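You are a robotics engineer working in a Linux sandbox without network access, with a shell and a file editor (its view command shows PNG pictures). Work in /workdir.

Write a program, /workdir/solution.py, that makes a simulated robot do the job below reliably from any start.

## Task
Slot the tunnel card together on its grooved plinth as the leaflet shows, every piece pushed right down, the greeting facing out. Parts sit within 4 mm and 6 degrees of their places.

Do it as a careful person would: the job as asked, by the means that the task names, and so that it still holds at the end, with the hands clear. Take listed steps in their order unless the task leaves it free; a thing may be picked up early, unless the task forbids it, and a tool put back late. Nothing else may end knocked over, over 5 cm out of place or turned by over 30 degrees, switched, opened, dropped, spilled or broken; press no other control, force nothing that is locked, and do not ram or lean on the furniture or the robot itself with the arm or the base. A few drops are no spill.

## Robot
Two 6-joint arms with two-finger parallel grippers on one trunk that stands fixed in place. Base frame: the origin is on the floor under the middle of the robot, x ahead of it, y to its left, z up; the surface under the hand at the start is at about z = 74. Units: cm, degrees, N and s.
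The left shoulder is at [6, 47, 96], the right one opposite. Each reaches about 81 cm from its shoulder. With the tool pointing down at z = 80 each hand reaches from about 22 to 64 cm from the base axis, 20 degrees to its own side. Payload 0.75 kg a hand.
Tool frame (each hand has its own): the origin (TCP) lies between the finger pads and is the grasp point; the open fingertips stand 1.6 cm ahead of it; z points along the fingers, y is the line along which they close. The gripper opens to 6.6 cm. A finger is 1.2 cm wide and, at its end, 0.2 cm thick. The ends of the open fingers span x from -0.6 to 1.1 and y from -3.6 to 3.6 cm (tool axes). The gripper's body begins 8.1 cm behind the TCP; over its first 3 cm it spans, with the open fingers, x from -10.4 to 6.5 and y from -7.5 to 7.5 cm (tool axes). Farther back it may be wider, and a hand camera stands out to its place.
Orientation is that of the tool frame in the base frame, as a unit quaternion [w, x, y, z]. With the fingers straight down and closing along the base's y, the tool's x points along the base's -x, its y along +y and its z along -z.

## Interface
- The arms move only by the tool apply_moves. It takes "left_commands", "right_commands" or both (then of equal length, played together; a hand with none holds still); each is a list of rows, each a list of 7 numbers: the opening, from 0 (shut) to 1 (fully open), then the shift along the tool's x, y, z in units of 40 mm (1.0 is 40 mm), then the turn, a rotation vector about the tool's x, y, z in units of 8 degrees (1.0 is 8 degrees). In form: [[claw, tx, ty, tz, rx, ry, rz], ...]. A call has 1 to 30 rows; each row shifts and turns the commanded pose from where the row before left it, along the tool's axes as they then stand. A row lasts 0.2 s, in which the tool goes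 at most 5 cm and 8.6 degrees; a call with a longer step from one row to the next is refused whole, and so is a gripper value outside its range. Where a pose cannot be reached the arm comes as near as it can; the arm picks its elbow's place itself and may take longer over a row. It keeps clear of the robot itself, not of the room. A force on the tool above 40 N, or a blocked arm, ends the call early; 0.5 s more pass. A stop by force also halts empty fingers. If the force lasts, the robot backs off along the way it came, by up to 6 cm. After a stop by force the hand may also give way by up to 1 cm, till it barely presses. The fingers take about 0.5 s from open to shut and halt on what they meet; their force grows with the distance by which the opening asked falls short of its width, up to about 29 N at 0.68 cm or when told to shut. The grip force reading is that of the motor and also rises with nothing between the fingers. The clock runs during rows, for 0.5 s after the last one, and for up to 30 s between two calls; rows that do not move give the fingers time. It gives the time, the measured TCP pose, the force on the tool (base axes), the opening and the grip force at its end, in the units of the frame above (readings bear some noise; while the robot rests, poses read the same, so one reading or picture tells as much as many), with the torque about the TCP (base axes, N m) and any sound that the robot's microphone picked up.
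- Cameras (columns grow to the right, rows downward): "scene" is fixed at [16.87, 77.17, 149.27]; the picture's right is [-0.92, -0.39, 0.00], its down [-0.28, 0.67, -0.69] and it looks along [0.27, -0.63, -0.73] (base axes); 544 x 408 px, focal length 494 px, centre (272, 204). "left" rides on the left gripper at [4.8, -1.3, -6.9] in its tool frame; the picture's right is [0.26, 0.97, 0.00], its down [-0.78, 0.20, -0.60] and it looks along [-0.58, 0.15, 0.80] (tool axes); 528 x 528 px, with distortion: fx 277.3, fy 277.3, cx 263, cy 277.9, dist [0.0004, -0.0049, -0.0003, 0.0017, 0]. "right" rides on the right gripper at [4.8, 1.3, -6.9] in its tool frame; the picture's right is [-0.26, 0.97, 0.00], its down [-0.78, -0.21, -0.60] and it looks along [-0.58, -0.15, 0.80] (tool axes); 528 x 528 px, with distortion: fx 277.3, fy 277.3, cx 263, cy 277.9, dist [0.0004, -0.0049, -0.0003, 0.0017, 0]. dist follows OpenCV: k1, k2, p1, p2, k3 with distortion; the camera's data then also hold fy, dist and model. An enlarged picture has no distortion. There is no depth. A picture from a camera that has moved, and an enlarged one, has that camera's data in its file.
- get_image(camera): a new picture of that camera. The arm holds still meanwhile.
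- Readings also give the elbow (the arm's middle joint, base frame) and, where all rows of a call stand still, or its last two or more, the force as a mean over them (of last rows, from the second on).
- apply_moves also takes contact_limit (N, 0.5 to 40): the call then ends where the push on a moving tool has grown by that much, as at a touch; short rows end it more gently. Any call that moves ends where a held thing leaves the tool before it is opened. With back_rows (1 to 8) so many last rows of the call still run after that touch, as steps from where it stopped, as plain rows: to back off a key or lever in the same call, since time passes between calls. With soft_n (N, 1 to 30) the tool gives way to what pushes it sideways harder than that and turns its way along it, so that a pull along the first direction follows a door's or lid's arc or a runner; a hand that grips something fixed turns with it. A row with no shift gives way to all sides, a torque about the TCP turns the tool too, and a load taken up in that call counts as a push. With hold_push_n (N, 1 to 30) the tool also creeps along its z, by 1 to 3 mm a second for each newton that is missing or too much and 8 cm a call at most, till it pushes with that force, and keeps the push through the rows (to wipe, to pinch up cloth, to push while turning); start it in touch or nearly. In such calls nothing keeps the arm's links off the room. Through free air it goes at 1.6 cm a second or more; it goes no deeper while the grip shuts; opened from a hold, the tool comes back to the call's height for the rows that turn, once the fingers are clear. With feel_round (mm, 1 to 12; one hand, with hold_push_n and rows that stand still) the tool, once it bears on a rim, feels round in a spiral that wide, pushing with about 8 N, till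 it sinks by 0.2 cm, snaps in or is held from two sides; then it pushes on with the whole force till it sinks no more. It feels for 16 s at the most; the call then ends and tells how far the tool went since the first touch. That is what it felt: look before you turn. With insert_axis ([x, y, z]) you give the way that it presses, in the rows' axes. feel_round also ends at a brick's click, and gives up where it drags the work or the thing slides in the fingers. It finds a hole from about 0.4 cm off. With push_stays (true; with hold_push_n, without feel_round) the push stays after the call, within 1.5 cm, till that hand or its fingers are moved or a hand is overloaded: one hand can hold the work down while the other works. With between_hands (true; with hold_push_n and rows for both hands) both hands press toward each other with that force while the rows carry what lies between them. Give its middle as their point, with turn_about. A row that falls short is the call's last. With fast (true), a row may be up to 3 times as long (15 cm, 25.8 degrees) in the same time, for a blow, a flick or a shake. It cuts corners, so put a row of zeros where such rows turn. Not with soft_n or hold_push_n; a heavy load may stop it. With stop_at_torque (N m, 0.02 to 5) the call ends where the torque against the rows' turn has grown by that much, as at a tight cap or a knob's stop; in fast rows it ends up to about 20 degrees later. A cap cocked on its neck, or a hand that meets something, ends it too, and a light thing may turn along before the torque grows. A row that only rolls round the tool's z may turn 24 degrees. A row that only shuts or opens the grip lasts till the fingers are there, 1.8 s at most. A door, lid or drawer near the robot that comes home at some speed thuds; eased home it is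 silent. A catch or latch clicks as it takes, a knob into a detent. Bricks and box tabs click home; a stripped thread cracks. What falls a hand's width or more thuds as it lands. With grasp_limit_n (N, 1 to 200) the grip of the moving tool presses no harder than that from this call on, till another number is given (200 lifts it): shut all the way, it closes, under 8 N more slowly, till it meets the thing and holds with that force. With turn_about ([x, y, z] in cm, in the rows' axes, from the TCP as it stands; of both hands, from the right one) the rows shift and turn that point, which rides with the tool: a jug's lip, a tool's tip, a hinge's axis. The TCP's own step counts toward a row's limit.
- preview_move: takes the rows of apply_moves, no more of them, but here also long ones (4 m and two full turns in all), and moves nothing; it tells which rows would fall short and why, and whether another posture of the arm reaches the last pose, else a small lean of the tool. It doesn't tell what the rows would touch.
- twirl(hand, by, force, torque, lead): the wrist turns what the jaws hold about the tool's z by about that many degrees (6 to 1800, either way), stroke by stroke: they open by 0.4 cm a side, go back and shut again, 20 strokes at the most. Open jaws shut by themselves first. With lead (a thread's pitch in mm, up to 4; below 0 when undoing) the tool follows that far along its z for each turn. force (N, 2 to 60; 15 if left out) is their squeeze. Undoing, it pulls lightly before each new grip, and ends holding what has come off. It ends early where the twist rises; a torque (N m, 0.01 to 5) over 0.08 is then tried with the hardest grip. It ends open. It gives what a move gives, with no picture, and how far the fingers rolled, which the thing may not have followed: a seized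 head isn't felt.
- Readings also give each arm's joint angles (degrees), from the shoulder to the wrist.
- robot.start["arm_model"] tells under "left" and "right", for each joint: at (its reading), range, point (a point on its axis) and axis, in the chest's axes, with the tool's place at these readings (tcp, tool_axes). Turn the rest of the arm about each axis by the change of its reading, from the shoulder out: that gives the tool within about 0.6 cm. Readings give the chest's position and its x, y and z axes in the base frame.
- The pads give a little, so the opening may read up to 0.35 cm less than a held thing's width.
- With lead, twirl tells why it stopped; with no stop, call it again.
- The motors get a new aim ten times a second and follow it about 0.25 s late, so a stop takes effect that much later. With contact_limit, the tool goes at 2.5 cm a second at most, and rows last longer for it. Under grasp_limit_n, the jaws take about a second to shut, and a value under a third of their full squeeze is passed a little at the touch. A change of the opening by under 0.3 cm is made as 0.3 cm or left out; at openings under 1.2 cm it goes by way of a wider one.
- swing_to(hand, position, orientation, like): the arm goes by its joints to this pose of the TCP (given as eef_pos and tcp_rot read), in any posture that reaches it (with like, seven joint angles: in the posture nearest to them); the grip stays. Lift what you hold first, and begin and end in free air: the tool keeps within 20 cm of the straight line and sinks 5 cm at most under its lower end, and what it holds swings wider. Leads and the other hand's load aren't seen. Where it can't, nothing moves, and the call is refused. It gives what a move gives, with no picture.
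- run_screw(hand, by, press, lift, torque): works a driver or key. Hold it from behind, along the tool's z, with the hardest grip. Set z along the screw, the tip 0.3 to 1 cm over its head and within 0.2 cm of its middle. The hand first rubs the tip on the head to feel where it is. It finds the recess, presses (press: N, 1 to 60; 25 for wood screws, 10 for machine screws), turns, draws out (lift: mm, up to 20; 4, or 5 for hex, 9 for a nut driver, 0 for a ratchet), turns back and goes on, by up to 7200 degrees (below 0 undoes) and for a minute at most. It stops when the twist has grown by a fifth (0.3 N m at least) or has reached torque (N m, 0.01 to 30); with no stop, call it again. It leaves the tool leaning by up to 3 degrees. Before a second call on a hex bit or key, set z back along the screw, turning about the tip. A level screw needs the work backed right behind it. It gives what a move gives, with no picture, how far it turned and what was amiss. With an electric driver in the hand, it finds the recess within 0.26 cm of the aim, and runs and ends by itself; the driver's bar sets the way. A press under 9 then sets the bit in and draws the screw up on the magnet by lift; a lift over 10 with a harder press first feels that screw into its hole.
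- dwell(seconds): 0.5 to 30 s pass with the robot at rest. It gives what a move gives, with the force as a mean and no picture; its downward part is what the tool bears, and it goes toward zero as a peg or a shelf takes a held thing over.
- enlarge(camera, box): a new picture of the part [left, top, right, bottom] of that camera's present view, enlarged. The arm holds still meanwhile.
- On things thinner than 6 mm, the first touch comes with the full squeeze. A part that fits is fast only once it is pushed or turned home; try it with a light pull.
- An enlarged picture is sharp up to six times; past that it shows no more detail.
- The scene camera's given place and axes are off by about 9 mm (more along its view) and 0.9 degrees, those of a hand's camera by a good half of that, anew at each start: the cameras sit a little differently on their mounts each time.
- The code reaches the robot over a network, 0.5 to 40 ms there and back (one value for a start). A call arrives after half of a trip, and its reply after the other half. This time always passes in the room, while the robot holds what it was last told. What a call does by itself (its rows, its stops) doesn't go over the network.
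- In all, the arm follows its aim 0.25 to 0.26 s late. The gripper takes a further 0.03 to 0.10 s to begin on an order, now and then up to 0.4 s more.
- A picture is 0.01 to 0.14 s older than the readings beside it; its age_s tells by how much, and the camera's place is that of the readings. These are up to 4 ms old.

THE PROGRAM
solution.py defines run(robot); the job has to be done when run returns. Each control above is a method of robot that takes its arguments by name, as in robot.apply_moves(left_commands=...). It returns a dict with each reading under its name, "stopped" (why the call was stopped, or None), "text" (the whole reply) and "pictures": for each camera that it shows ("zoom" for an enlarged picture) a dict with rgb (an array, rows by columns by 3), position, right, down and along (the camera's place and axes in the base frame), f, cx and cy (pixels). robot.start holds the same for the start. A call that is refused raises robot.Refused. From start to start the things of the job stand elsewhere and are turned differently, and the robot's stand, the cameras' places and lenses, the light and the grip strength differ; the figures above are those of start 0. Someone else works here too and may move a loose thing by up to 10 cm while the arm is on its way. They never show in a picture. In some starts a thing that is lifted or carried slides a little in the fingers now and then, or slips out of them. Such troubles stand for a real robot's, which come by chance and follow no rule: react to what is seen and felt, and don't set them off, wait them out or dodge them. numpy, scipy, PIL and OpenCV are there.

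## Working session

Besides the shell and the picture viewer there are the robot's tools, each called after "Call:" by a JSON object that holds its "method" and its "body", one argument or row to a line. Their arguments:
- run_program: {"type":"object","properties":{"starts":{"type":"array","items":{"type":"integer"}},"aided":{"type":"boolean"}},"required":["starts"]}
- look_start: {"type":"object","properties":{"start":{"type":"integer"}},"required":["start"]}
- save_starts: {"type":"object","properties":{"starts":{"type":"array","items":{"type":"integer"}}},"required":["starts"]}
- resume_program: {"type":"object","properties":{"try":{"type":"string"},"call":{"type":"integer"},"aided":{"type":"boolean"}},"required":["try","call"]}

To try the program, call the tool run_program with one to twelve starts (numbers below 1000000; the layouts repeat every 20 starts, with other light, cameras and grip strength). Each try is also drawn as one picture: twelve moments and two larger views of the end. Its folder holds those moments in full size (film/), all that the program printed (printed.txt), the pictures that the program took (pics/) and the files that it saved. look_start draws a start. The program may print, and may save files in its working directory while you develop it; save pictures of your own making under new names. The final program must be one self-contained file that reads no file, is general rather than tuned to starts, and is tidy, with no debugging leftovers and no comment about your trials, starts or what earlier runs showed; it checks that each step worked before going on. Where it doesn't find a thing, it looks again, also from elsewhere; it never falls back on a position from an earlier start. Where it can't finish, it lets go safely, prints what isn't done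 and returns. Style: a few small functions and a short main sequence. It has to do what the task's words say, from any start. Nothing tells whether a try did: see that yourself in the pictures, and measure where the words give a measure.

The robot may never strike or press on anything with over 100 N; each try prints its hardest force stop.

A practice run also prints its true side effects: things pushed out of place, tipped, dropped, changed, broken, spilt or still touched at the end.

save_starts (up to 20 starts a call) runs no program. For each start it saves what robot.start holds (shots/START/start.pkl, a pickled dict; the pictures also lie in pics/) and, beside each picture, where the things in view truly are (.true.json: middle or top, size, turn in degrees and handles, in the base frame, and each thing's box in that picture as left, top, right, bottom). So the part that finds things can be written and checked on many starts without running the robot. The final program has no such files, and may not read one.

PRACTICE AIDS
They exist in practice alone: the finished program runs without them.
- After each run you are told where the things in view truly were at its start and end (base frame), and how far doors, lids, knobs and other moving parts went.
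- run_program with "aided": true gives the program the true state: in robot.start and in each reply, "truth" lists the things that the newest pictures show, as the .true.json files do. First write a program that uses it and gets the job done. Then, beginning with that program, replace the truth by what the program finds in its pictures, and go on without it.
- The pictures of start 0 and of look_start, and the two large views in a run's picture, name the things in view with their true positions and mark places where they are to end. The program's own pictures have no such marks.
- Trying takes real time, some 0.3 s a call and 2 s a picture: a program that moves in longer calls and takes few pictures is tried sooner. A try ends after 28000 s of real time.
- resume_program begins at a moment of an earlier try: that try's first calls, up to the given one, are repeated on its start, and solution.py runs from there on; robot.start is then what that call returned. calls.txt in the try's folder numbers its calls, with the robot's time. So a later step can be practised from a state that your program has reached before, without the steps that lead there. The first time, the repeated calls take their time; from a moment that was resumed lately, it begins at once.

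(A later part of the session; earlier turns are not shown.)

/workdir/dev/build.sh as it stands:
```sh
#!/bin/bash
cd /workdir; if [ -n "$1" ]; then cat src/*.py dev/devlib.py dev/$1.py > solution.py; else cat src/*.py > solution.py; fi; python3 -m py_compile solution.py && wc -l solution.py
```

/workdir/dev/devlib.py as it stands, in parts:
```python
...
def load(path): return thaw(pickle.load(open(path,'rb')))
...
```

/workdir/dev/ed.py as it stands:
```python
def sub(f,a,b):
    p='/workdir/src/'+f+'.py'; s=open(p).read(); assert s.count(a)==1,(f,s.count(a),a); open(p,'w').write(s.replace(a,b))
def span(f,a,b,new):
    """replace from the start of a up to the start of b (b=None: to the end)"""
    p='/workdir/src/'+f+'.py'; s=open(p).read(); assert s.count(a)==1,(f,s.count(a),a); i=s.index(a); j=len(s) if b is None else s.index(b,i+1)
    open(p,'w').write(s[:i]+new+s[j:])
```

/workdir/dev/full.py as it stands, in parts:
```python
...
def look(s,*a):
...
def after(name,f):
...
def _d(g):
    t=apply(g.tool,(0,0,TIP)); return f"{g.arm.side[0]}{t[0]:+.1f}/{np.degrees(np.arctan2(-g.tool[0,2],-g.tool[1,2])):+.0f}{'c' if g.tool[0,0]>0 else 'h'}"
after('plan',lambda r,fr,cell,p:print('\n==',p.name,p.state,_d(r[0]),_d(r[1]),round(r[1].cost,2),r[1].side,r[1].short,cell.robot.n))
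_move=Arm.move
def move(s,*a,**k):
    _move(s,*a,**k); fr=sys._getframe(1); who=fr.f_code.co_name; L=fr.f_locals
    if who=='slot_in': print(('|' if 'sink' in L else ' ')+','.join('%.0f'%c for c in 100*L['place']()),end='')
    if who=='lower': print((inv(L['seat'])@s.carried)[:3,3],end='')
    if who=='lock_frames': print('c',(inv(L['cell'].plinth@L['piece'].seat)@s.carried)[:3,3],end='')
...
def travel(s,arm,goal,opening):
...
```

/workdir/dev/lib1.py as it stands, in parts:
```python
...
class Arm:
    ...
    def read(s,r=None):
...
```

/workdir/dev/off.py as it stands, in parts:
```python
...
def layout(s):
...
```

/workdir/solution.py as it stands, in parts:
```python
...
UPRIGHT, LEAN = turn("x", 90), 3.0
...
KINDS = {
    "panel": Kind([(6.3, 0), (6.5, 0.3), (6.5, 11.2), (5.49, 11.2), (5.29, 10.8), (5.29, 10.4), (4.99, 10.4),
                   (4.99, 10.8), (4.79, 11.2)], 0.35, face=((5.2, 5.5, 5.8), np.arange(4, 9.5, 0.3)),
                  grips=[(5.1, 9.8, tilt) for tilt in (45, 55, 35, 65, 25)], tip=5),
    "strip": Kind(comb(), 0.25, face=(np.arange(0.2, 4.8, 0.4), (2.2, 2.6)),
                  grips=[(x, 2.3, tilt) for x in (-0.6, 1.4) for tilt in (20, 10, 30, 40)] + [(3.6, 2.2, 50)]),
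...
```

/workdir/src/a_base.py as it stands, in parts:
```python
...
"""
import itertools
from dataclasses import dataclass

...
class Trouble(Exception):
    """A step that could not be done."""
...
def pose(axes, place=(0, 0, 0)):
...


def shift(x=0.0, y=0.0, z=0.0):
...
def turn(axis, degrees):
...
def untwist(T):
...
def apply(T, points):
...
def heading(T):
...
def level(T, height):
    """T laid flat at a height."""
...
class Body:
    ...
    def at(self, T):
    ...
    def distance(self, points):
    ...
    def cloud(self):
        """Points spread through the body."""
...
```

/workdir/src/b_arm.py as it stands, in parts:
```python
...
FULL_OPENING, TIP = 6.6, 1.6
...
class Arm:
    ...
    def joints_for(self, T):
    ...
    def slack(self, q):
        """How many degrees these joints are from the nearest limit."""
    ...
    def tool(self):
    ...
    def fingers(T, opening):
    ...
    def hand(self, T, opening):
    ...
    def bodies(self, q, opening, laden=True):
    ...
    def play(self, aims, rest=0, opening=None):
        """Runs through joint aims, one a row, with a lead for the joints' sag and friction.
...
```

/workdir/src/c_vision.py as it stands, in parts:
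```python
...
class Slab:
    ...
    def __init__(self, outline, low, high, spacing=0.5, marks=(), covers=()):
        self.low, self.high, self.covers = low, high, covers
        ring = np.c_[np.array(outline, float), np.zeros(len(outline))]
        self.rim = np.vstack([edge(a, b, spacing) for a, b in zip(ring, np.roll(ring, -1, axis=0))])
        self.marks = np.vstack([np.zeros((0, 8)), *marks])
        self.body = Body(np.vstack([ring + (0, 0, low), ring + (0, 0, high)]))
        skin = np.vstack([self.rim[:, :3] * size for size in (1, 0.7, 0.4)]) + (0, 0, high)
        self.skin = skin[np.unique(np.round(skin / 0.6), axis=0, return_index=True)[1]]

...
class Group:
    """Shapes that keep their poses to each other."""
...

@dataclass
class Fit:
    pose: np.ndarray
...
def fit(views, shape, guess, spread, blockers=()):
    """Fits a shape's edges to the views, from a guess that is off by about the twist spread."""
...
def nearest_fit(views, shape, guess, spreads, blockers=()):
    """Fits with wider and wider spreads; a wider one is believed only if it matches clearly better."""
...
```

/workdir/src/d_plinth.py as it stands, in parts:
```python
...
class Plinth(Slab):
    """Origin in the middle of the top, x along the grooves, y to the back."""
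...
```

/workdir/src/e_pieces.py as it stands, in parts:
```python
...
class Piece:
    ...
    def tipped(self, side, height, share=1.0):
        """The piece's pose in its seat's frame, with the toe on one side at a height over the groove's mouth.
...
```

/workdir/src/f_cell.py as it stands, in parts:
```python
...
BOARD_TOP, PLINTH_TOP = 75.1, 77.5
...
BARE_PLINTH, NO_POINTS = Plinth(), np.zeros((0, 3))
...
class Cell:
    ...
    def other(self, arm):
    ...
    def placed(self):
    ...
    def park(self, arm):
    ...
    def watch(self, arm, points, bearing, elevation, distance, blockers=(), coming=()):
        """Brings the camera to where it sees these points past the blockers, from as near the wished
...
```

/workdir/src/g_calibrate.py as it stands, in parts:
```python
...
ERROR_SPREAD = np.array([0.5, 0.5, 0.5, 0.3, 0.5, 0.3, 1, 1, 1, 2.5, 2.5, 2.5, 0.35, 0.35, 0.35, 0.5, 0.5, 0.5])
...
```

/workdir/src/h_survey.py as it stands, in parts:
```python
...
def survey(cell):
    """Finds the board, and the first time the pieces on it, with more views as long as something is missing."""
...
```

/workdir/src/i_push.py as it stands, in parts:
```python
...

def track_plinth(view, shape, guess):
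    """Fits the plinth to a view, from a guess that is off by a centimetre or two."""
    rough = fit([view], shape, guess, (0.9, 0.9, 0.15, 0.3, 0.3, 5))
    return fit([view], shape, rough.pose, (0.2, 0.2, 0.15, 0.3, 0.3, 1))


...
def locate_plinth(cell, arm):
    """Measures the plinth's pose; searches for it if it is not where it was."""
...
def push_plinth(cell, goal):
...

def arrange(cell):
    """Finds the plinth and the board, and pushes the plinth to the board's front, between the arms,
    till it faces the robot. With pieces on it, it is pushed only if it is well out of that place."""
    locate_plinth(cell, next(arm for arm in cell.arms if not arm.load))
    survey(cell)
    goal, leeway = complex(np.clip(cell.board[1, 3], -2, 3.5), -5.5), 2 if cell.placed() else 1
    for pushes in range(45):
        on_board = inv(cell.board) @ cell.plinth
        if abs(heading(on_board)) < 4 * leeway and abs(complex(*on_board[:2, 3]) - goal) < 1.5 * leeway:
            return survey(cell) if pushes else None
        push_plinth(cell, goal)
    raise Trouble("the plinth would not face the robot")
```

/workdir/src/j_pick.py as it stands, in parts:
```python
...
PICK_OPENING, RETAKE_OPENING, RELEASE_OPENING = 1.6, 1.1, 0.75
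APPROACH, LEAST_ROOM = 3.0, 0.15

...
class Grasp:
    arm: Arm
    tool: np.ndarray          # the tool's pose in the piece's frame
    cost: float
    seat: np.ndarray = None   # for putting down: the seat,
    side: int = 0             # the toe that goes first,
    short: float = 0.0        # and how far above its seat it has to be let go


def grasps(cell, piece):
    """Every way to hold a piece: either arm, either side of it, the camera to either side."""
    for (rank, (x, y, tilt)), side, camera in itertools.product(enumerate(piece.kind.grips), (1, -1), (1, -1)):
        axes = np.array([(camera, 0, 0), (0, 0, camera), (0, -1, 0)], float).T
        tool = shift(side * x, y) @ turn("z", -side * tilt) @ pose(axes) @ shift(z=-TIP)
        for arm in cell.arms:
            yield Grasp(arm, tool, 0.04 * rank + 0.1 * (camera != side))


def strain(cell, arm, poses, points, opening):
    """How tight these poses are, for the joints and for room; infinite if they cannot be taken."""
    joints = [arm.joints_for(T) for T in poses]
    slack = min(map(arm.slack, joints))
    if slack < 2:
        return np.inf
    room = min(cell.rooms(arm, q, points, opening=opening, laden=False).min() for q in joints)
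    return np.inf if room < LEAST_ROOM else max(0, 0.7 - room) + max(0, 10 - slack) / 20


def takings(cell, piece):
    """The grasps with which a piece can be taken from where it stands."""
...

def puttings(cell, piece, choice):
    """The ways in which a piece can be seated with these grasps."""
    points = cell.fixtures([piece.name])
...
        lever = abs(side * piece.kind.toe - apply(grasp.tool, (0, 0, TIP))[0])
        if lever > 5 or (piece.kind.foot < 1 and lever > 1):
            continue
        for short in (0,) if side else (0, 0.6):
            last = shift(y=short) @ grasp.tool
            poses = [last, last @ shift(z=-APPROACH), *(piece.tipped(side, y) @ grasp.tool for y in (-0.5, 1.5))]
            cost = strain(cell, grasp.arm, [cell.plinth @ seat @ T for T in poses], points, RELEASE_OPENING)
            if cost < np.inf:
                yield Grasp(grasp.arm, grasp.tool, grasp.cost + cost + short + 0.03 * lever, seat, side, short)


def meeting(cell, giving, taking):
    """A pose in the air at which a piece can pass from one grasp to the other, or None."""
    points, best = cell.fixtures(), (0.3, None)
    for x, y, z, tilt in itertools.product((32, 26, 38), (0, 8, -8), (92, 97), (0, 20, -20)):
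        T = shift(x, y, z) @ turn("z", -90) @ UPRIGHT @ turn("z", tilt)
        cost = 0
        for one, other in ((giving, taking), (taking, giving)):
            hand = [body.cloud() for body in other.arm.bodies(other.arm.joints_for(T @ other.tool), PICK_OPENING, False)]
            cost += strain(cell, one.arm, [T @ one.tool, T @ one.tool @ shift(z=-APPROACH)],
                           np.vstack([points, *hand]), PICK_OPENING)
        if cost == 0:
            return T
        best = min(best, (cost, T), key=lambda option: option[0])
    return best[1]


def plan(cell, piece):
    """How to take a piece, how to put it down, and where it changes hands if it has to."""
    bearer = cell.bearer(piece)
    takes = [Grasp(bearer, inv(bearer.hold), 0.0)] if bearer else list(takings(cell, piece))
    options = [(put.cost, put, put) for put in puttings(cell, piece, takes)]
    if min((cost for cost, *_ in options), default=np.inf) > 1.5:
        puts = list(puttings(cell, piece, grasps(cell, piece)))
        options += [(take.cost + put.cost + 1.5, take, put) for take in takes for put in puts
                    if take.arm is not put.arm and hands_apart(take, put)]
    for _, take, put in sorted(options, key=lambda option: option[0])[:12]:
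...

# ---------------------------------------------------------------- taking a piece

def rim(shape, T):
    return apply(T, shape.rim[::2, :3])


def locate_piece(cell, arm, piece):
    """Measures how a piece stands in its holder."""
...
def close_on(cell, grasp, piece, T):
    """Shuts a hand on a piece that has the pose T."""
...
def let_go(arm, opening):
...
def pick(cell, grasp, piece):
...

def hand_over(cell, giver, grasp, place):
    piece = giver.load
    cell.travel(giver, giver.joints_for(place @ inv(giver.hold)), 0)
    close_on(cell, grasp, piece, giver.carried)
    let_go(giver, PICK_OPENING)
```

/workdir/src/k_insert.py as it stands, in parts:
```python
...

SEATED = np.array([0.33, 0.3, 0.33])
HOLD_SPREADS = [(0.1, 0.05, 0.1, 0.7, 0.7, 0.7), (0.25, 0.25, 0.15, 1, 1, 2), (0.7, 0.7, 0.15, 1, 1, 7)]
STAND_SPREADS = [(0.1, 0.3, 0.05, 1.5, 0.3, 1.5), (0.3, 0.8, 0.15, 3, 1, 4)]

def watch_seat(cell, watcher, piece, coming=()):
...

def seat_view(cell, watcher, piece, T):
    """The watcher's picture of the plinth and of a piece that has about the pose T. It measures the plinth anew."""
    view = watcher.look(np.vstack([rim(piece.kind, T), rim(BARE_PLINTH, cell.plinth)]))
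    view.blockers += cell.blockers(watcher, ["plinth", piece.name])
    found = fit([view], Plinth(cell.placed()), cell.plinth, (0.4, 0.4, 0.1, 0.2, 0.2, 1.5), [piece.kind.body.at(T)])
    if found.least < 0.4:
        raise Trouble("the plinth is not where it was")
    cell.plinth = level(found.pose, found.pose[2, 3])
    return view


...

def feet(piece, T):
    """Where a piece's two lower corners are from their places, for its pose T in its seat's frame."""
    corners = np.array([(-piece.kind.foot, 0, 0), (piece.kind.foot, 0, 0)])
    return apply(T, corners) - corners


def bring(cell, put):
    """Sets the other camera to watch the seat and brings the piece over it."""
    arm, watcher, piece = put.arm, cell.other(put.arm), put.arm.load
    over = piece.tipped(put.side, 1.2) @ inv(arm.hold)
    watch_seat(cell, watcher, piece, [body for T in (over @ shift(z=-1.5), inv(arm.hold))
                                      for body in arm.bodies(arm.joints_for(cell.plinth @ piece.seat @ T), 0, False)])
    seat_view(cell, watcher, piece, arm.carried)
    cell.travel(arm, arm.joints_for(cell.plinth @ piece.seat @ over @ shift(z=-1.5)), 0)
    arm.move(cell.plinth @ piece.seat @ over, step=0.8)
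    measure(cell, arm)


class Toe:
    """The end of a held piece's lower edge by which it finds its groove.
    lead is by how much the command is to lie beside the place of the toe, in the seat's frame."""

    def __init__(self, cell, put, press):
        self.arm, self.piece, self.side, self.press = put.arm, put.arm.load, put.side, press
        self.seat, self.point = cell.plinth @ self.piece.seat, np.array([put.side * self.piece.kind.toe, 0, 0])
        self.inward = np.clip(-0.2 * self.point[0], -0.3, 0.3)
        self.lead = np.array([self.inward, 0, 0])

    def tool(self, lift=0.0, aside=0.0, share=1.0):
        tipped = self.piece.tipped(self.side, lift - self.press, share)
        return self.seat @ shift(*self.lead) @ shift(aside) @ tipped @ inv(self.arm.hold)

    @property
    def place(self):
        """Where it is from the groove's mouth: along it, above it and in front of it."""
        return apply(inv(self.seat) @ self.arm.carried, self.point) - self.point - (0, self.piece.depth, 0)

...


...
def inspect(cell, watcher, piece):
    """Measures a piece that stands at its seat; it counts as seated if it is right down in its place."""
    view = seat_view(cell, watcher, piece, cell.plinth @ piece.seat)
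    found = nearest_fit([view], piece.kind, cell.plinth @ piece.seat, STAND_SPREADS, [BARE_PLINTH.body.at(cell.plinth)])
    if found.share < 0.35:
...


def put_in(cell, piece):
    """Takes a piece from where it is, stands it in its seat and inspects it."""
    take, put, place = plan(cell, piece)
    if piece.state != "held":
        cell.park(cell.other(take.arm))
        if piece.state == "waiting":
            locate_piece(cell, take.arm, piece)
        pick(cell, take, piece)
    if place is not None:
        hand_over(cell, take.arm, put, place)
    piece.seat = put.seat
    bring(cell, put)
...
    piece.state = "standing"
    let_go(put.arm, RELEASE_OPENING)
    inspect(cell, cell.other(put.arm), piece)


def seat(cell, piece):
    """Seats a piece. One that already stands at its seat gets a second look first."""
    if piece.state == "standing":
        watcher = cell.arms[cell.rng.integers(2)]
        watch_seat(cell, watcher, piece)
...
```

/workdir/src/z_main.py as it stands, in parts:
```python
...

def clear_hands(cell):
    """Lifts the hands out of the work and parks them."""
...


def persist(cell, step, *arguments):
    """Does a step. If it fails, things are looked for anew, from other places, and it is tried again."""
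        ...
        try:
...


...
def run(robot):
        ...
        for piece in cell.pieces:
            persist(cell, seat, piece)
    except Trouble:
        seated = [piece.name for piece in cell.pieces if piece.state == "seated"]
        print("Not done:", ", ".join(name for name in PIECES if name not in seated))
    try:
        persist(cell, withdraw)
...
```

```bash
cd /workdir; python3 - <<'F'
exec(open('/workdir/dev/ed.py').read())
# --- pushes
sub('i_push','''def track_plinth(view, shape, guess):
    """Fits the plinth to a view, from a guess that is off by a centimetre or two."""
    rough = fit([view], shape, guess, (0.9, 0.9, 0.15, 0.3, 0.3, 5))
    return fit([view], shape, rough.pose, (0.2, 0.2, 0.15, 0.3, 0.3, 1))''','''def track_plinth(view, shape, guess, blockers=()):
    """Fits the plinth to a view, from a guess that is off by a centimetre or two."""
    rough = fit([view], shape, guess, (0.9, 0.9, 0.15, 0.3, 0.3, 5), blockers)
    return fit([view], shape, rough.pose, (0.2, 0.2, 0.15, 0.3, 0.3, 1), blockers)''')
span('i_push','def arrange(cell):',None,'''def arrange(cell):
    """Finds the plinth and the board, and pushes the plinth to the board's front, between the arms,
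    till it faces the robot. With pieces on it, it is pushed only if it is well out of that place, and not for long."""
    locate_plinth(cell, next(arm for arm in cell.arms if not arm.load))
    survey(cell)
    goal = complex(np.clip(cell.board[1, 3], -2, 3.5), np.clip(34.5 - cell.board[0, 3], -5.5, -2))
    leeway, most = (2.5, 12) if cell.placed() else (1, 45)
    for pushes in range(most):
        on_board = inv(cell.board) @ cell.plinth
        if abs(heading(on_board)) < 4 * leeway and abs(complex(*on_board[:2, 3]) - goal) < 1.5 * leeway:
            return survey(cell) if pushes else None
        push_plinth(cell, goal)
    if not cell.placed():
        raise Trouble("the plinth would not face the robot")
''')
# --- planning
sub('j_pick','''    seat: np.ndarray = None   # for putting down: the seat,
    side: int = 0             # the toe that goes first,
    short: float = 0.0        # and how far above its seat it has to be let go
''','''    seat: np.ndarray = None   # for putting down: the seat,
    side: int = 0             # the toe that goes first,
    short: float = 0.0        # and how far above its seat it has to be let go
''')
span('j_pick','def grasps(cell, piece):','def strain(','''def tool_on(x, y, tilt, camera):
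    """The pose of a hand whose fingertips are at x, y on a card and that tilts to the right from above it."""
    axes = np.array([(camera, 0, 0), (0, 0, camera), (0, -1, 0)], float).T
    return shift(x, y) @ turn("z", -tilt) @ pose(axes) @ shift(z=-TIP)


def grasps(cell, piece):
    """The ways to hold a piece by its top: either arm, either side of it, the camera to either side."""
    for (rank, (x, y, tilt)), side, camera in itertools.product(enumerate(piece.kind.grips), (1, -1), (1, -1)):
        for arm in cell.arms:
            yield Grasp(arm, tool_on(side * x, y, side * tilt, camera), 0.04 * rank + 0.1 * (camera != side))


def rim_grasps(cell, piece, spacing):
    """The ways to hold a piece anywhere round its rim."""
    rim, outline = piece.kind.rim, np.float32(piece.kind.rim[:, :2])
    for (x, y, _, along_x, along_y, *_), slant in itertools.product(rim[::round(spacing / piece.kind.spacing)], (0, -40, 40)):
        inward = complex(along_x, along_y) * 1j * np.exp(1j * np.radians(slant))
        tip = complex(x, y) + 1.35 * inward / np.cos(np.radians(slant))
        if all(cv2.pointPolygonTest(outline, (p.real, p.imag), True) > 0.4 for p in (tip, tip - 0.7 * inward)):
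            for camera, arm in itertools.product((1, -1), cell.arms):
                yield Grasp(arm, tool_on(tip.real, tip.imag, -np.angle(inward * 1j, deg=True), camera), abs(slant) / 200)


''')
span('j_pick','def puttings(cell, piece, choice):','# ---------------------------------------------------------------- taking a piece','''def puttings(cell, piece, choice):
    """The ways in which a piece can be seated with these grasps."""
    points = cell.fixtures([piece.name])
    for grasp, seat, side in itertools.product(choice, piece.seats, (1, -1) if piece.kind.lean else (0,)):
        x, y, _ = apply(grasp.tool, (0, 0, TIP))
        lever = abs(side * piece.kind.toe - x)
        if lever > 5 or (piece.kind.foot < 1 and lever > 1.2) or y < piece.depth or grasp.tool[1, 2] > -0.2:
            continue
        for short in (0,) if side else (0, 0.6):
            last = shift(y=short) @ grasp.tool
            poses = [last, last @ shift(z=-APPROACH), *(piece.tipped(side, y) @ grasp.tool for y in (-0.5, 1.5, HOVER))]
            cost = strain(cell, grasp.arm, [cell.plinth @ seat @ T for T in poses], points, RELEASE_OPENING)
            if cost < np.inf:
                yield Grasp(grasp.arm, grasp.tool, grasp.cost + cost + short + 0.03 * lever, seat, side, short)


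def airy_places(*grips):
    """Poses in the air, square to the robot, at which the hands of these grasps come from above, each from its side."""
    for facing, tilt in itertools.product((-90, 90), range(0, 360, 15)):
        T = turn("z", facing) @ UPRIGHT @ turn("z", tilt)
        aslant = norm(sum((T @ grasp.tool)[:3, 2] - (0, 0.7 * grasp.arm.sign, -0.7) for grasp in grips))
        pinch = np.mean([(T @ grasp.tool)[:3, 3] for grasp in grips], axis=0)
        if aslant < 0.7 * len(grips):
            for rank, place in enumerate(itertools.product((32, 27, 37), (0, 8, -8), (101, 96, 106))):
                yield aslant + rank / 50, shift(*(place - pinch)) @ T


def meeting(cell, *grips):
    """A pose in the air at which a piece can be held with all these grasps at once, or None."""
    fixtures, best = cell.fixtures(), (0.3, None)
    for _, T in sorted(airy_places(*grips), key=lambda option: option[0]):
        if min(grasp.arm.slack(grasp.arm.joints_for(T @ grasp.tool)) for grasp in grips) < 4:
            continue
        cost = 0
        for one in grips:
            others = [body.cloud() for other in grips if other is not one
                      for body in other.arm.bodies(other.arm.joints_for(T @ other.tool), PICK_OPENING, False)]
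            cost += strain(cell, one.arm, [T @ one.tool, T @ one.tool @ shift(z=-APPROACH)],
                           np.vstack([fixtures, *others]), PICK_OPENING)
        if cost == 0:
            return T
        best = min(best, (cost, T), key=lambda option: option[0])
    return best[1]


def hands_apart(one, other):
    if one.arm is other.arm or one.tool[:3, 2] @ other.tool[:3, 2] > 0.6:
        return False
    hands = [grasp.arm.hand(grasp.tool, PICK_OPENING) for grasp in (one, other)]
    return all(body.distance(np.vstack([part.cloud() for part in b])) > 0.6 for a, b in (hands, hands[::-1]) for body in a)


def chains(cell, piece, takes):
    """Rows of grasps from one that takes a piece to one that seats it; the simplest come first."""
    def by_cost(options):
        return sorted(options, key=lambda chain: sum(grasp.cost for grasp in chain))

    direct = by_cost([put] for put in puttings(cell, piece, takes))
    yield from (chain for chain in direct if chain[0].cost < 1.5)
    puts = list(puttings(cell, piece, grasps(cell, piece)))
    yield from by_cost(itertools.product(takes, puts))
    yield from direct
    yield from by_cost(itertools.product(takes, rim_grasps(cell, piece, 2.5), puts))


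def plan(cell, piece):
    """The grasps by which a piece gets into its seat, and the places at which it changes hands."""
    bearer = cell.bearer(piece)
    takes = [Grasp(bearer, inv(bearer.hold), 0.0)] if bearer else list(takings(cell, piece))
    apart = functools.cache(hands_apart)
    meet = functools.cache(functools.partial(meeting, cell))
    for chain in chains(cell, piece, takes):
        pairs = list(zip(chain, chain[1:]))
        if all(apart(*pair) for pair in pairs) and all(meet(*pair) is not None for pair in pairs):
            return chain, [meet(*pair) for pair in pairs]
    raise Trouble(f"no way to seat the {piece.name}")


''')
sub('j_pick','@dataclass\nclass Grasp','@dataclass(eq=False)\nclass Grasp')
sub('j_pick','APPROACH, LEAST_ROOM = 3.0, 0.15','APPROACH, HOVER, LEAST_ROOM = 3.0, 5.0, 0.15')
sub('a_base','import itertools\n','import functools\nimport itertools\n')
sub('c_vision','self.low, self.high, self.covers = low, high, covers','self.low, self.high, self.spacing, self.covers = low, high, spacing, covers')
span('j_pick','def hand_over(',None,'''def fit_hold(arm, view, blockers=()):
    """Measures how the piece lies in the fingers, from the arm's own picture and a view by the other."""
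    piece, views = arm.load, [arm.look(), view]
    pinch = shift(*apply(inv(arm.hold), (0, 0, TIP)))
    shape, guess = Group([(piece.kind, inv(pinch))]), arm.carried @ pinch
    views[0].blockers += blockers
    found = nearest_fit(views, shape, guess, HOLD_SPREADS)
    if found.share < 0.5:
        swung = (fit(views, shape, guess @ turn("z", angle), HOLD_SPREADS[-1]) for angle in range(-108, 109, 12))
        found = fit(views, shape, max(found, *swung, key=lambda f: f.share).pose, HOLD_SPREADS[1])
    if found.share < 0.45:
        raise Trouble(f"the {piece.name} is not seen in the fingers")
    arm.hold = inv(arm.tool) @ found.pose @ inv(pinch)


def check_grip(arm):
    arm.play([arm.aim], rest=1)
    if not arm.gripping:
        raise Trouble(f"the {arm.load.name} is not in the fingers")


def show(cell, arm):
    """Holds the piece up for the other camera and measures how it lies in the fingers."""
    piece, watcher, place = arm.load, cell.other(arm), meeting(cell, Grasp(arm, inv(arm.hold), 0.0))
    if place is None:
        raise Trouble(f"no place to hold the {piece.name} up")
    cell.park(watcher)
    cell.travel(arm, arm.joints_for(place @ inv(arm.hold)), 0)
    blockers = cell.blockers(watcher)
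    cell.watch(watcher, rim(piece.kind, arm.carried), 20 * watcher.sign, 25, 26, blockers)
    check_grip(arm)
    view = watcher.look(rim(piece.kind, arm.carried), 4.0)
    view.blockers += blockers
    fit_hold(arm, view, cell.blockers(arm))


def hand_over(cell, grasp, place):
    giver = cell.other(grasp.arm)
    cell.travel(giver, giver.joints_for(place @ inv(giver.hold)), 0)
    check_grip(giver)
    close_on(cell, grasp, giver.load, giver.carried)
    let_go(giver, PICK_OPENING)
''')
sub('j_pick','''# ---------------------------------------------------------------- taking a piece

''','''# ---------------------------------------------------------------- taking a piece

HOLD_SPREADS = [(0.1, 0.05, 0.1, 0.7, 0.7, 0.7), (0.25, 0.25, 0.15, 1, 1, 2), (0.7, 0.7, 0.15, 1, 1, 7)]


''')
sub('k_insert','''HOLD_SPREADS = [(0.1, 0.05, 0.1, 0.7, 0.7, 0.7), (0.25, 0.25, 0.15, 1, 1, 2), (0.7, 0.7, 0.15, 1, 1, 7)]
''','')
span('k_insert','def seat_view(','def feet(','''def seat_view(cell, watcher, piece, T, margin=1.0):
    """The watcher's picture of the plinth and of a piece that has about the pose T. It measures the plinth anew."""
    view = watcher.look(np.vstack([rim(piece.kind, T), rim(BARE_PLINTH, cell.plinth)]), margin)
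    view.blockers += cell.blockers(watcher, ["plinth", piece.name])
    shape, card = Plinth(cell.placed()), [piece.kind.body.at(T)]
    found = fit([view], shape, cell.plinth, (0.4, 0.4, 0.1, 0.2, 0.2, 1.5), card)
    if found.least < 0.5:
        found = max(found, track_plinth(view, shape, cell.plinth, card), key=lambda f: f.share + f.least)
    if found.least < 0.25 or found.share + found.least < 0.8:
        raise Trouble("the plinth is not where it was")
    cell.plinth = level(found.pose, found.pose[2, 3])
    view.blockers.append(BARE_PLINTH.body.at(cell.plinth))
    return view


def measure(cell, arm, margin=1.0):
    """Measures with both cameras how the piece lies in the fingers; gives its pose in its seat's frame."""
    check_grip(arm)
    fit_hold(arm, seat_view(cell, cell.other(arm), arm.load, arm.carried, margin), cell.blockers(arm))
    return inv(cell.plinth @ arm.load.seat) @ arm.carried


''')
span('k_insert','def bring(cell, put):','class Toe:','''def bring(cell, put):
    """Sets the other camera to watch the seat and brings the piece over it. It is looked at before it comes down."""
    arm, watcher, piece = put.arm, cell.other(put.arm), put.arm.load

    def over(height):
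        return cell.plinth @ piece.seat @ piece.tipped(put.side, height) @ inv(arm.hold)

    watch_seat(cell, watcher, piece, [body for T in (over(HOVER), over(1.2), cell.plinth @ piece.seat @ inv(arm.hold))
                                      for body in arm.bodies(arm.joints_for(T), 0, False)])
    seat_view(cell, watcher, piece, arm.carried)
    cell.travel(arm, arm.joints_for(over(HOVER)), 0)
    hold = arm.hold
    measure(cell, arm, 2.5)
    if norm(untwist(inv(hold) @ arm.hold)[3:]) > 15:
        raise Trouble(f"the {piece.name} has turned in the fingers")
    arm.move(over(HOVER), over(1.2), step=0.8)
    measure(cell, arm)


''')
sub('k_insert','cell.plinth @ piece.seat, STAND_SPREADS, [BARE_PLINTH.body.at(cell.plinth)])','cell.plinth @ piece.seat, STAND_SPREADS)')
span('k_insert','def put_in(cell, piece):','def seat(cell, piece):','''def put_in(cell, piece):
    """Takes a piece from where it is, stands it in its seat and inspects it."""
    chain, places = plan(cell, piece)
    if piece.state != "held":
        cell.park(cell.other(chain[0].arm))
        if piece.state == "waiting":
            locate_piece(cell, chain[0].arm, piece)
        pick(cell, chain[0], piece)
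    if places:
        show(cell, chain[0].arm)
        chain, places = plan(cell, piece)
    for grasp, place in zip(chain[1:], places):
        hand_over(cell, grasp, place)
    put, piece.seat = chain[-1], chain[-1].seat
    bring(cell, put)
    (find_groove if piece.kind.lean else lock_frames)(cell, put)
    piece.state = "standing"
    let_go(put.arm, RELEASE_OPENING)
    inspect(cell, cell.other(put.arm), piece)


''')
sub('k_insert','SEATED = np.array([0.33, 0.3, 0.33])','SEATED = np.array([0.28, 0.3, 0.33])')
span('z_main','def clear_hands(cell):','def persist(','''def clear_hand(cell, arm):
    """Lifts a hand out of the work and parks it."""
    if arm.load and not arm.gripping:
        at_seat = norm((inv(cell.plinth @ arm.load.seat) @ arm.carried)[:3, 3]) < arm.load.depth + 1
        arm.load.state = "standing" if at_seat else "waiting"
        let_go(arm, RELEASE_OPENING)
    above = shift(z=3.5) @ arm.tool
    if arm.tool[2, 3] < PLINTH_TOP + 14 and arm.slack(arm.joints_for(above)) > 0:
        arm.move(above, step=0.6)
    cell.park(arm)


def clear_hands(cell):
    first, second = cell.last_moved, cell.other(cell.last_moved)
    try:
        clear_hand(cell, first)
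    finally:
        clear_hand(cell, second)


''')
sub('z_main','''            persist(cell, seat, piece)
    except Trouble:''','''            persist(cell, seat, piece)
        for strip in (piece for piece in cell.pieces if piece.groove is None):
            strip.state = "standing"
            persist(cell, seat, strip)
    except Trouble:''')
F
python3 - <<'F'
s=open('/workdir/dev/full.py').read()
s=s.replace("""after('plan',lambda r,fr,cell,p:print('\\n==',p.name,p.state,_d(r[0]),_d(r[1]),round(r[1].cost,2),r[1].side,r[1].short,cell.robot.n))""","""after('plan',lambda r,fr,cell,p:print('\\n==',p.name,p.state,*map(_d,r[0]),round(r[0][-1].cost,2),r[0][-1].side,r[0][-1].short,cell.robot.n))
after('show',lambda r,fr,cell,a:print('shown',cell.robot.n))""")
s=s.replace("""    if who=='slot_in': print(('|' if 'sink' in L else ' ')+','.join('%.0f'%c for c in 100*L['place']()),end='')""","""    if who in('slot_in','sweep','rub') and not(who=='slot_in' and 0): print(('|' if who=='slot_in' else ' ')+','.join('%.0f'%c for c in 100*L['toe'].place),end='')""")
open('/workdir/dev/full.py','w').write(s)
F
cat > dev/t9.py <<'F'
exec(open('/workdir/dev/off.py').read())
def desc(g):
    t=apply(g.tool,(0,0,TIP)); return f"{g.arm.side[0]}{t[0]:+.1f}/{np.degrees(np.arctan2(-g.tool[0,2],-g.tool[1,2])):+.0f}{'c' if g.tool[0,0]>0 else 'h'}"
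rng=np.random.default_rng(int(sys.argv[1]) if len(sys.argv)>1 else 0); k=len(sys.argv)>1
for s in range(20):
    cell=layout(s); cell.plinth=cell.board@shift(np.clip(cell.board[1,3],-2,3.5)+k*rng.uniform(-1.5,1.5),np.clip(34.5 - cell.board[0, 3], -5.5, -2)+k*rng.uniform(-3,1),2.4)@turn('z',k*rng.uniform(-6,6)); row=[]; t0=time.time()
    for a in cell.arms: a.errors=k*rng.normal(size=18)*ERROR_SPREAD
    for p in cell.pieces:
        try: r=plan(cell,p)
        except Trouble: r=None
        if r is None: row.append('NONE')
        else:
            b=r[0][-1]; p.seat=b.seat
            if p.kind is not KINDS['panel'] or len(r[0])>1: row.append('>'.join(map(desc,r[0]))+("S" if b.short else "")+f" {b.cost:.1f}")
        p.state='seated'
    print(s,' | '.join(row),round(time.time()-t0))
F
(python3 dev/t9.py > /tmp/t9a.txt 2>&1 &) ; python3 dev/t9.py 1 > /tmp/t9b.txt 2>&1; sleep 5; cat /tmp/t9a.txt /tmp/t9b.txt; python3 --version
```

```text
0 l-0.6/+10c 0.5 | l-0.6/+10c 0.5 | l-0.9/-45h 0.2 | r+0.9/+55c 0.1 | NONE 9
1 l+0.6/-10h 0.5 | l-0.6/+10c 0.5 | l-0.9/-45h 0.3 | r+0.9/+55c 0.1 | r+1.0/-0h 0.6 4
2 l-0.6/+10c 0.5 | l+0.6/-10h 0.5 | l-0.9/-45h 0.3 | r+0.9/+55c 0.1 | r+1.0/-0h 0.6 4
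3 l-0.6/+10c 0.5 | l-0.6/+10c 0.5 | l-0.9/-45h 0.3 | r+0.9/+55c 0.1 | l+1.0/-0h 0.7 5
4 l-0.6/+10c 0.5 | l+0.6/-40hS 0.9 | r+0.9/+45c>l-0.9/-55h 0.1 | r+0.9/+55c 0.1 | r+1.0/-0h 0.6 5
5 l-0.6/+10c 0.5 | l-1.4/-20h 0.8 | r+0.9/+45c>l-0.9/-55h 0.2 | r+0.9/+55c 0.1 | r+1.0/-0h 0.6 5
6 l+0.6/-10h 0.5 | l-0.6/+10c 0.5 | l-0.9/-45h 0.2 | r+0.9/+55c 0.1 | r+1.0/-0h 0.6 4
7 l-0.6/+10c 0.5 | l-0.6/+10c 0.5 | l-0.9/-45h 0.2 | r+0.9/+55c 0.1 | l+1.0/-5h 0.9 5
8 l-0.6/+10c 0.5 | l+0.6/-10h 0.5 | l-0.9/-45h 0.2 | r+0.9/+55c 0.1 | NONE 9
9 l-0.6/+10c 0.5 | l-0.6/+30cS 0.8 | r+0.9/+45c>l-0.9/-55c 0.2 | r+0.9/+55h 0.2 | r+1.0/-0h 0.6 5
10 l-0.6/+10c 0.5 | l-0.6/+10c 0.5 | l-0.9/-45h 0.2 | r+0.9/+55c 0.1 | l+1.0/-5h 0.8 6
11 l-0.6/+10c 0.5 | l-0.6/+10c 0.5 | l-0.9/-45h 0.3 | r+0.9/+55c 0.1 | NONE 7
12 l-0.6/+10c 0.5 | l-0.6/+10c 0.5 | l-0.9/-45h 0.2 | r+0.9/+55c 0.1 | r+1.0/-0h 0.6 5
13 l-0.6/+10c 0.5 | l-1.4/-40hS 1.0 | r+0.9/+45c>l-0.9/-55h 0.1 | r+0.9/+55c 0.1 | r+1.0/-0h 0.6 4
14 l-0.6/+10c 0.5 | l+0.6/-30hS 0.8 | r+0.9/+45c>l-0.9/-55c 0.2 | r+0.9/+55h 0.2 | r+1.0/-0h 0.6 5
15 l-0.6/+10c 0.5 | l-0.6/+10c 0.5 | l-0.9/-45h 0.2 | r+0.9/+55c 0.1 | NONE 9
16 l-0.6/+10c 0.5 | l+0.6/-40hS 0.9 | r+0.9/+45c>l-0.9/-55h 0.1 | r+0.9/+55c 0.1 | r+1.0/-0h 0.6 4
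17 l-0.6/+10c 0.5 | l+1.4/+20c 0.7 | r+0.9/+45c>l-0.9/-55h 0.1 | r+0.9/+55h 0.2 | r+1.0/-0h 0.6 5
18 l-0.6/+10c 0.5 | l+0.6/-20h 0.5 | r+0.9/+45c>l-0.9/-55h 0.1 | r+0.9/+55c 0.1 | r+1.0/-0h 1.0 5
19 l-0.6/+10c 0.5 | l-0.6/+10c 0.5 | l-0.9/-45h 0.2 | r+0.9/+55c 0.1 | NONE 9
0 l-0.6/+10c 0.5 | l-0.6/+10c 0.5 | l-0.9/-45h 0.2 | r+0.9/+55c 0.1 | NONE 10
1 l+0.6/-10h 0.5 | l-0.6/+10c 0.5 | l-0.9/-45h 0.2 | r+0.9/+55c 0.1 | r+1.0/-0h 0.6 5
2 l-0.6/+10c 0.5 | l-0.6/+10c 0.5 | l-0.9/-45h 0.2 | r+0.9/+55h 0.2 | r+1.0/-0h 1.0 5
3 l-0.6/+10c 0.5 | l-0.6/+10c 0.5 | l-0.9/-45h 0.7 | r+0.9/+55c 0.1 | l+1.0/-0h 0.6 6
4 l-0.6/+10c 0.5 | l-1.4/-40hS 1.2 | r+0.9/+45c>l-0.9/-55h 0.1 | r+0.9/+55c 0.1 | r+1.0/-0h 0.6 4
5 l-0.6/+10c 0.5 | l+0.6/-20h 0.5 | r+0.9/+45c>l-0.9/-55c 0.2 | r+0.9/+55h 0.2 | r+1.0/-0h 0.6 5
6 l-0.6/+10c 0.5 | l-0.6/+10c 0.5 | l-0.9/-45h 0.2 | r+0.9/+45c 0.3 | r+1.0/-0h 0.9 5
7 l-0.6/+10c 0.5 | l-0.6/+10c 0.5 | l-0.9/-45h 0.3 | r+0.9/+55c 0.2 | l+1.0/-5h 0.6 6
8 l-0.6/+10c 0.5 | l-0.6/+10c 0.5 | l-0.9/-45h 0.2 | r+0.9/+45c 0.5 | l+1.0/-15h>r+2.3/+124h>l+1.0/-0h 0.6 10
9 l-0.6/+10c 0.5 | l+0.6/-20h 0.6 | r+0.9/+45c>l-0.9/-55c 0.2 | r+0.9/+55h 0.2 | r+1.0/-0h 0.6 4
10 l+0.6/-10h 0.5 | l-0.6/+10c 0.5 | l-0.9/-45h 0.3 | r+0.9/+55c 0.1 | l+1.0/-5c 0.7 5
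11 l-0.6/+10c 0.5 | l-0.6/+10c 0.5 | l-0.9/-45h 0.3 | r+0.9/+55c 0.1 | NONE 6
12 l-0.6/+10c 0.5 | l+0.6/-10h 0.5 | l-0.9/-45h 0.2 | r+0.9/+55c 0.1 | r+1.0/-0h 0.7 5
13 l+0.6/-10h 0.5 | l-3.6/-50h>r-0.6/+10h 0.6 | r+0.9/+45c>l-0.9/-55h 0.1 | r+0.9/+55c 0.1 | r+1.0/-0h 0.6 5
14 l-0.6/+10c 0.5 | l+0.6/-30hS 0.8 | r+0.9/+45c>l-0.9/-55c 0.2 | r+0.9/+55h 0.2 | r+1.0/-0h 0.6 5
15 l-0.6/+10c 0.5 | l+0.6/-10h 0.5 | l-0.9/-45h 0.2 | r+0.9/+55c 0.1 | NONE 10
16 l-0.6/+10c 0.5 | l+0.6/-30hS 0.8 | r+0.9/+45c>l-0.9/-55h 0.1 | r+0.9/+55c 0.1 | r+1.0/-0h 0.6 4
17 l-0.6/+10c 0.5 | l+1.4/+20c 0.7 | r+0.9/+45c>l-0.9/-55c 0.2 | r+0.9/+55h 0.2 | r+1.0/-0h 0.6 5
18 l-0.6/+10c 0.5 | l-0.6/+20c 0.5 | l-0.9/-45h 0.6 | r+0.9/+55c 0.1 | r+1.0/-0h 0.7 4
19 l-0.6/+10c 0.5 | l-0.6/+10c 0.5 | l-0.9/-45h 0.2 | r+0.9/+55c 0.1 | NONE 8
Python 3.13.15
```

```bash
cd /workdir; python3 - <<'F'
exec(open('/workdir/dev/ed.py').read())
sub('j_pick','other.tool[:3, 2] > 0.6:','other.tool[:3, 2] > 0.8:')
sub('j_pick','aslant = norm(sum((T @ grasp.tool)[:3, 2] - (0, 0.7 * grasp.arm.sign, -0.7) for grasp in grips))','aslant = sum(norm((T @ grasp.tool)[:3, 2] - (0, 0.7 * grasp.arm.sign, -0.7)) for grasp in grips)')
sub('j_pick','if aslant < 0.7 * len(grips):','if aslant < 0.8 * len(grips):')
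sub('i_push','34.5 - cell.board','33.5 - cell.board')
F
sed -i 's/34.5 - cell/33.5 - cell/' dev/t9.py; (python3 dev/t9.py 2 > /tmp/t9a.txt 2>&1 &) ; python3 dev/t9.py 1 > /tmp/t9b.txt 2>&1; sleep 5; cat /tmp/t9a.txt /tmp/t9b.txt | cut -d'|' -f2,3,5 | paste - - | cut -c1-220
```

```text
 l-0.6/+10c 0.5 | l-0.9/-45h 0.4 | r+1.0/-0h 0.9 5	 l-0.6/+10c 0.5 | l-0.9/-45h 0.2 | r+1.0/-0h 0.6 4
 l+0.6/-10h 0.5 | l-0.9/-45h 0.4 | r+1.0/-0h 0.7 5	 l-0.6/+10c 0.5 | l-0.9/-45h 0.6 | l+1.0/-0h 0.6 6
 l+0.6/-40hS 0.9 | r+0.9/+45c>l-0.9/-55h 0.1 | r+1.0/-0h 0.6 4	 l+0.6/-20h 0.5 | r+0.9/+45c>l-0.9/-55c 0.2 | r+1.0/-0h 0.8 5
 l+0.6/-10h 0.5 | l-0.9/-45h 0.2 | r+1.0/-0h 0.6 6	 l+0.6/-10h 0.5 | r+0.9/+45c>l-0.9/-55c 0.2 | l+1.0/-5h 0.9 7
 l-0.6/+10c 0.5 | l-0.9/-45c 0.4 | r+1.0/-0h 0.6 6	 l-1.4/-20h 0.7 | r+0.9/+45c>l-0.9/-55c 0.2 | r+1.0/-0h 0.9 5
 l-0.6/+10c 0.5 | l-0.9/-45h 0.3 | l+1.0/-5h 0.8 5	 l+0.6/-10h 0.5 | l-0.9/-45h 0.2 | r+2.6/+58c>l-1.0/+5c 0.7 5
 l+0.6/-10h 0.5 | l-0.9/-45h 0.2 | r+1.0/-0h 0.9 5	 l+0.6/-40hS 0.9 | r+0.9/+45c>l-0.9/-55h 0.1 | r+1.0/-0h 0.6 4
 l+0.6/-30hS 0.8 | r+0.9/+45c>l-0.9/-45h 0.2 | r+1.0/-0h 0.6 5	 l-0.6/+10c 0.5 | l-0.9/-45h 0.3 | r+2.6/+58c>l-1.0/+5c 0.7 7
 l+0.6/-40hS 0.9 | r+0.9/+45c>l-0.9/-55h 0.1 | r+1.0/-0h 0.6 5	 l-0.6/+20c 0.5 | r+0.9/+45c>l-0.9/-55h 0.1 | r+1.0/-0h 0.6 5
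 l-0.6/+20c 0.5 | r+0.9/+45c>l-0.9/-55h 0.1 | r+2.6/+58c>l-1.0/+5c 0.7 6	 l-0.6/+10c 0.5 | l-0.9/-45h 0.3 | r+2.6/+58c>l-1.0/+5c 0.7 7
 l-0.6/+10c 0.5 | l-0.9/-45h 0.2 | r+2.6/+58c>l-1.0/+5c 0.7 6	 l-0.6/+10c 0.5 | l-0.9/-45h 0.2 | r+1.0/-0h 0.6 5
 l-0.6/+10c 0.5 | l-0.9/-45h 0.2 | r+1.0/-0h 0.8 5	 l-0.6/+10c 0.5 | l-0.9/-45h 0.7 | l+1.0/-0h 0.6 6
 l-1.4/-40hS 1.2 | r+0.9/+45c>l-0.9/-55h 0.1 | r+1.0/-0h 0.6 5	 l+0.6/-20h 0.5 | r+0.9/+45c>l-0.9/-55c 0.2 | r+1.0/-0h 0.6 5
 l-0.6/+10c 0.5 | l-0.9/-45h 0.2 | r+1.0/-0c 0.6 5	 l-0.6/+10c 0.5 | l-0.9/-45h 0.3 | l+1.0/-5h 0.6 6
 l+0.6/-10h 0.5 | l-0.9/-45h 0.3 | r+2.6/+58c>l-1.0/+5c 0.7 6	 l+0.6/-20h 0.5 | r+0.9/+45c>l-0.9/-55c 0.2 | r+1.0/-0h 0.7 4
 l-0.6/+10c 0.5 | l-0.9/-45h 0.3 | l+1.0/-5c 0.7 5	 l-0.6/+10c 0.5 | l-0.9/-45h 0.3 | r+2.6/+58c>l-1.0/+5c 0.7 5
 l-0.6/+10c 0.5 | l-0.9/-45h 0.2 | r+1.0/-0h 0.6 5	 l-3.6/-50h>r-0.6/+10h 0.6 | r+0.9/+45c>l-0.9/-55h 0.1 | r+1.0/-0h 0.6 5
 l+0.6/-30hS 0.8 | r+0.9/+45c>l-0.9/-55c 0.2 | r+1.0/-0h 0.6 5	 l+0.6/-10h 0.5 | l-0.9/-45h 0.2 | r+2.6/+58c>l-1.0/+5c 0.7 5
 l+0.6/-30hS 0.8 | r+0.9/+45c>l-0.9/-55h 0.1 | r+1.0/-0h 0.6 4	 l+1.4/+20c 0.7 | r+0.9/+45c>l-0.9/-55c 0.2 | r+1.0/-0h 0.6 4
 l-0.6/+20c 0.5 | l-0.9/-45h 0.6 | r+1.0/-0h 0.7 4	 l-0.6/+10c 0.5 | l-0.9/-45h 0.2 | r+2.6/+58c>l-1.0/+5c 0.7 6
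```

```bash
cd /workdir; dev/build.sh full
```

```text
1738 solution.py
```

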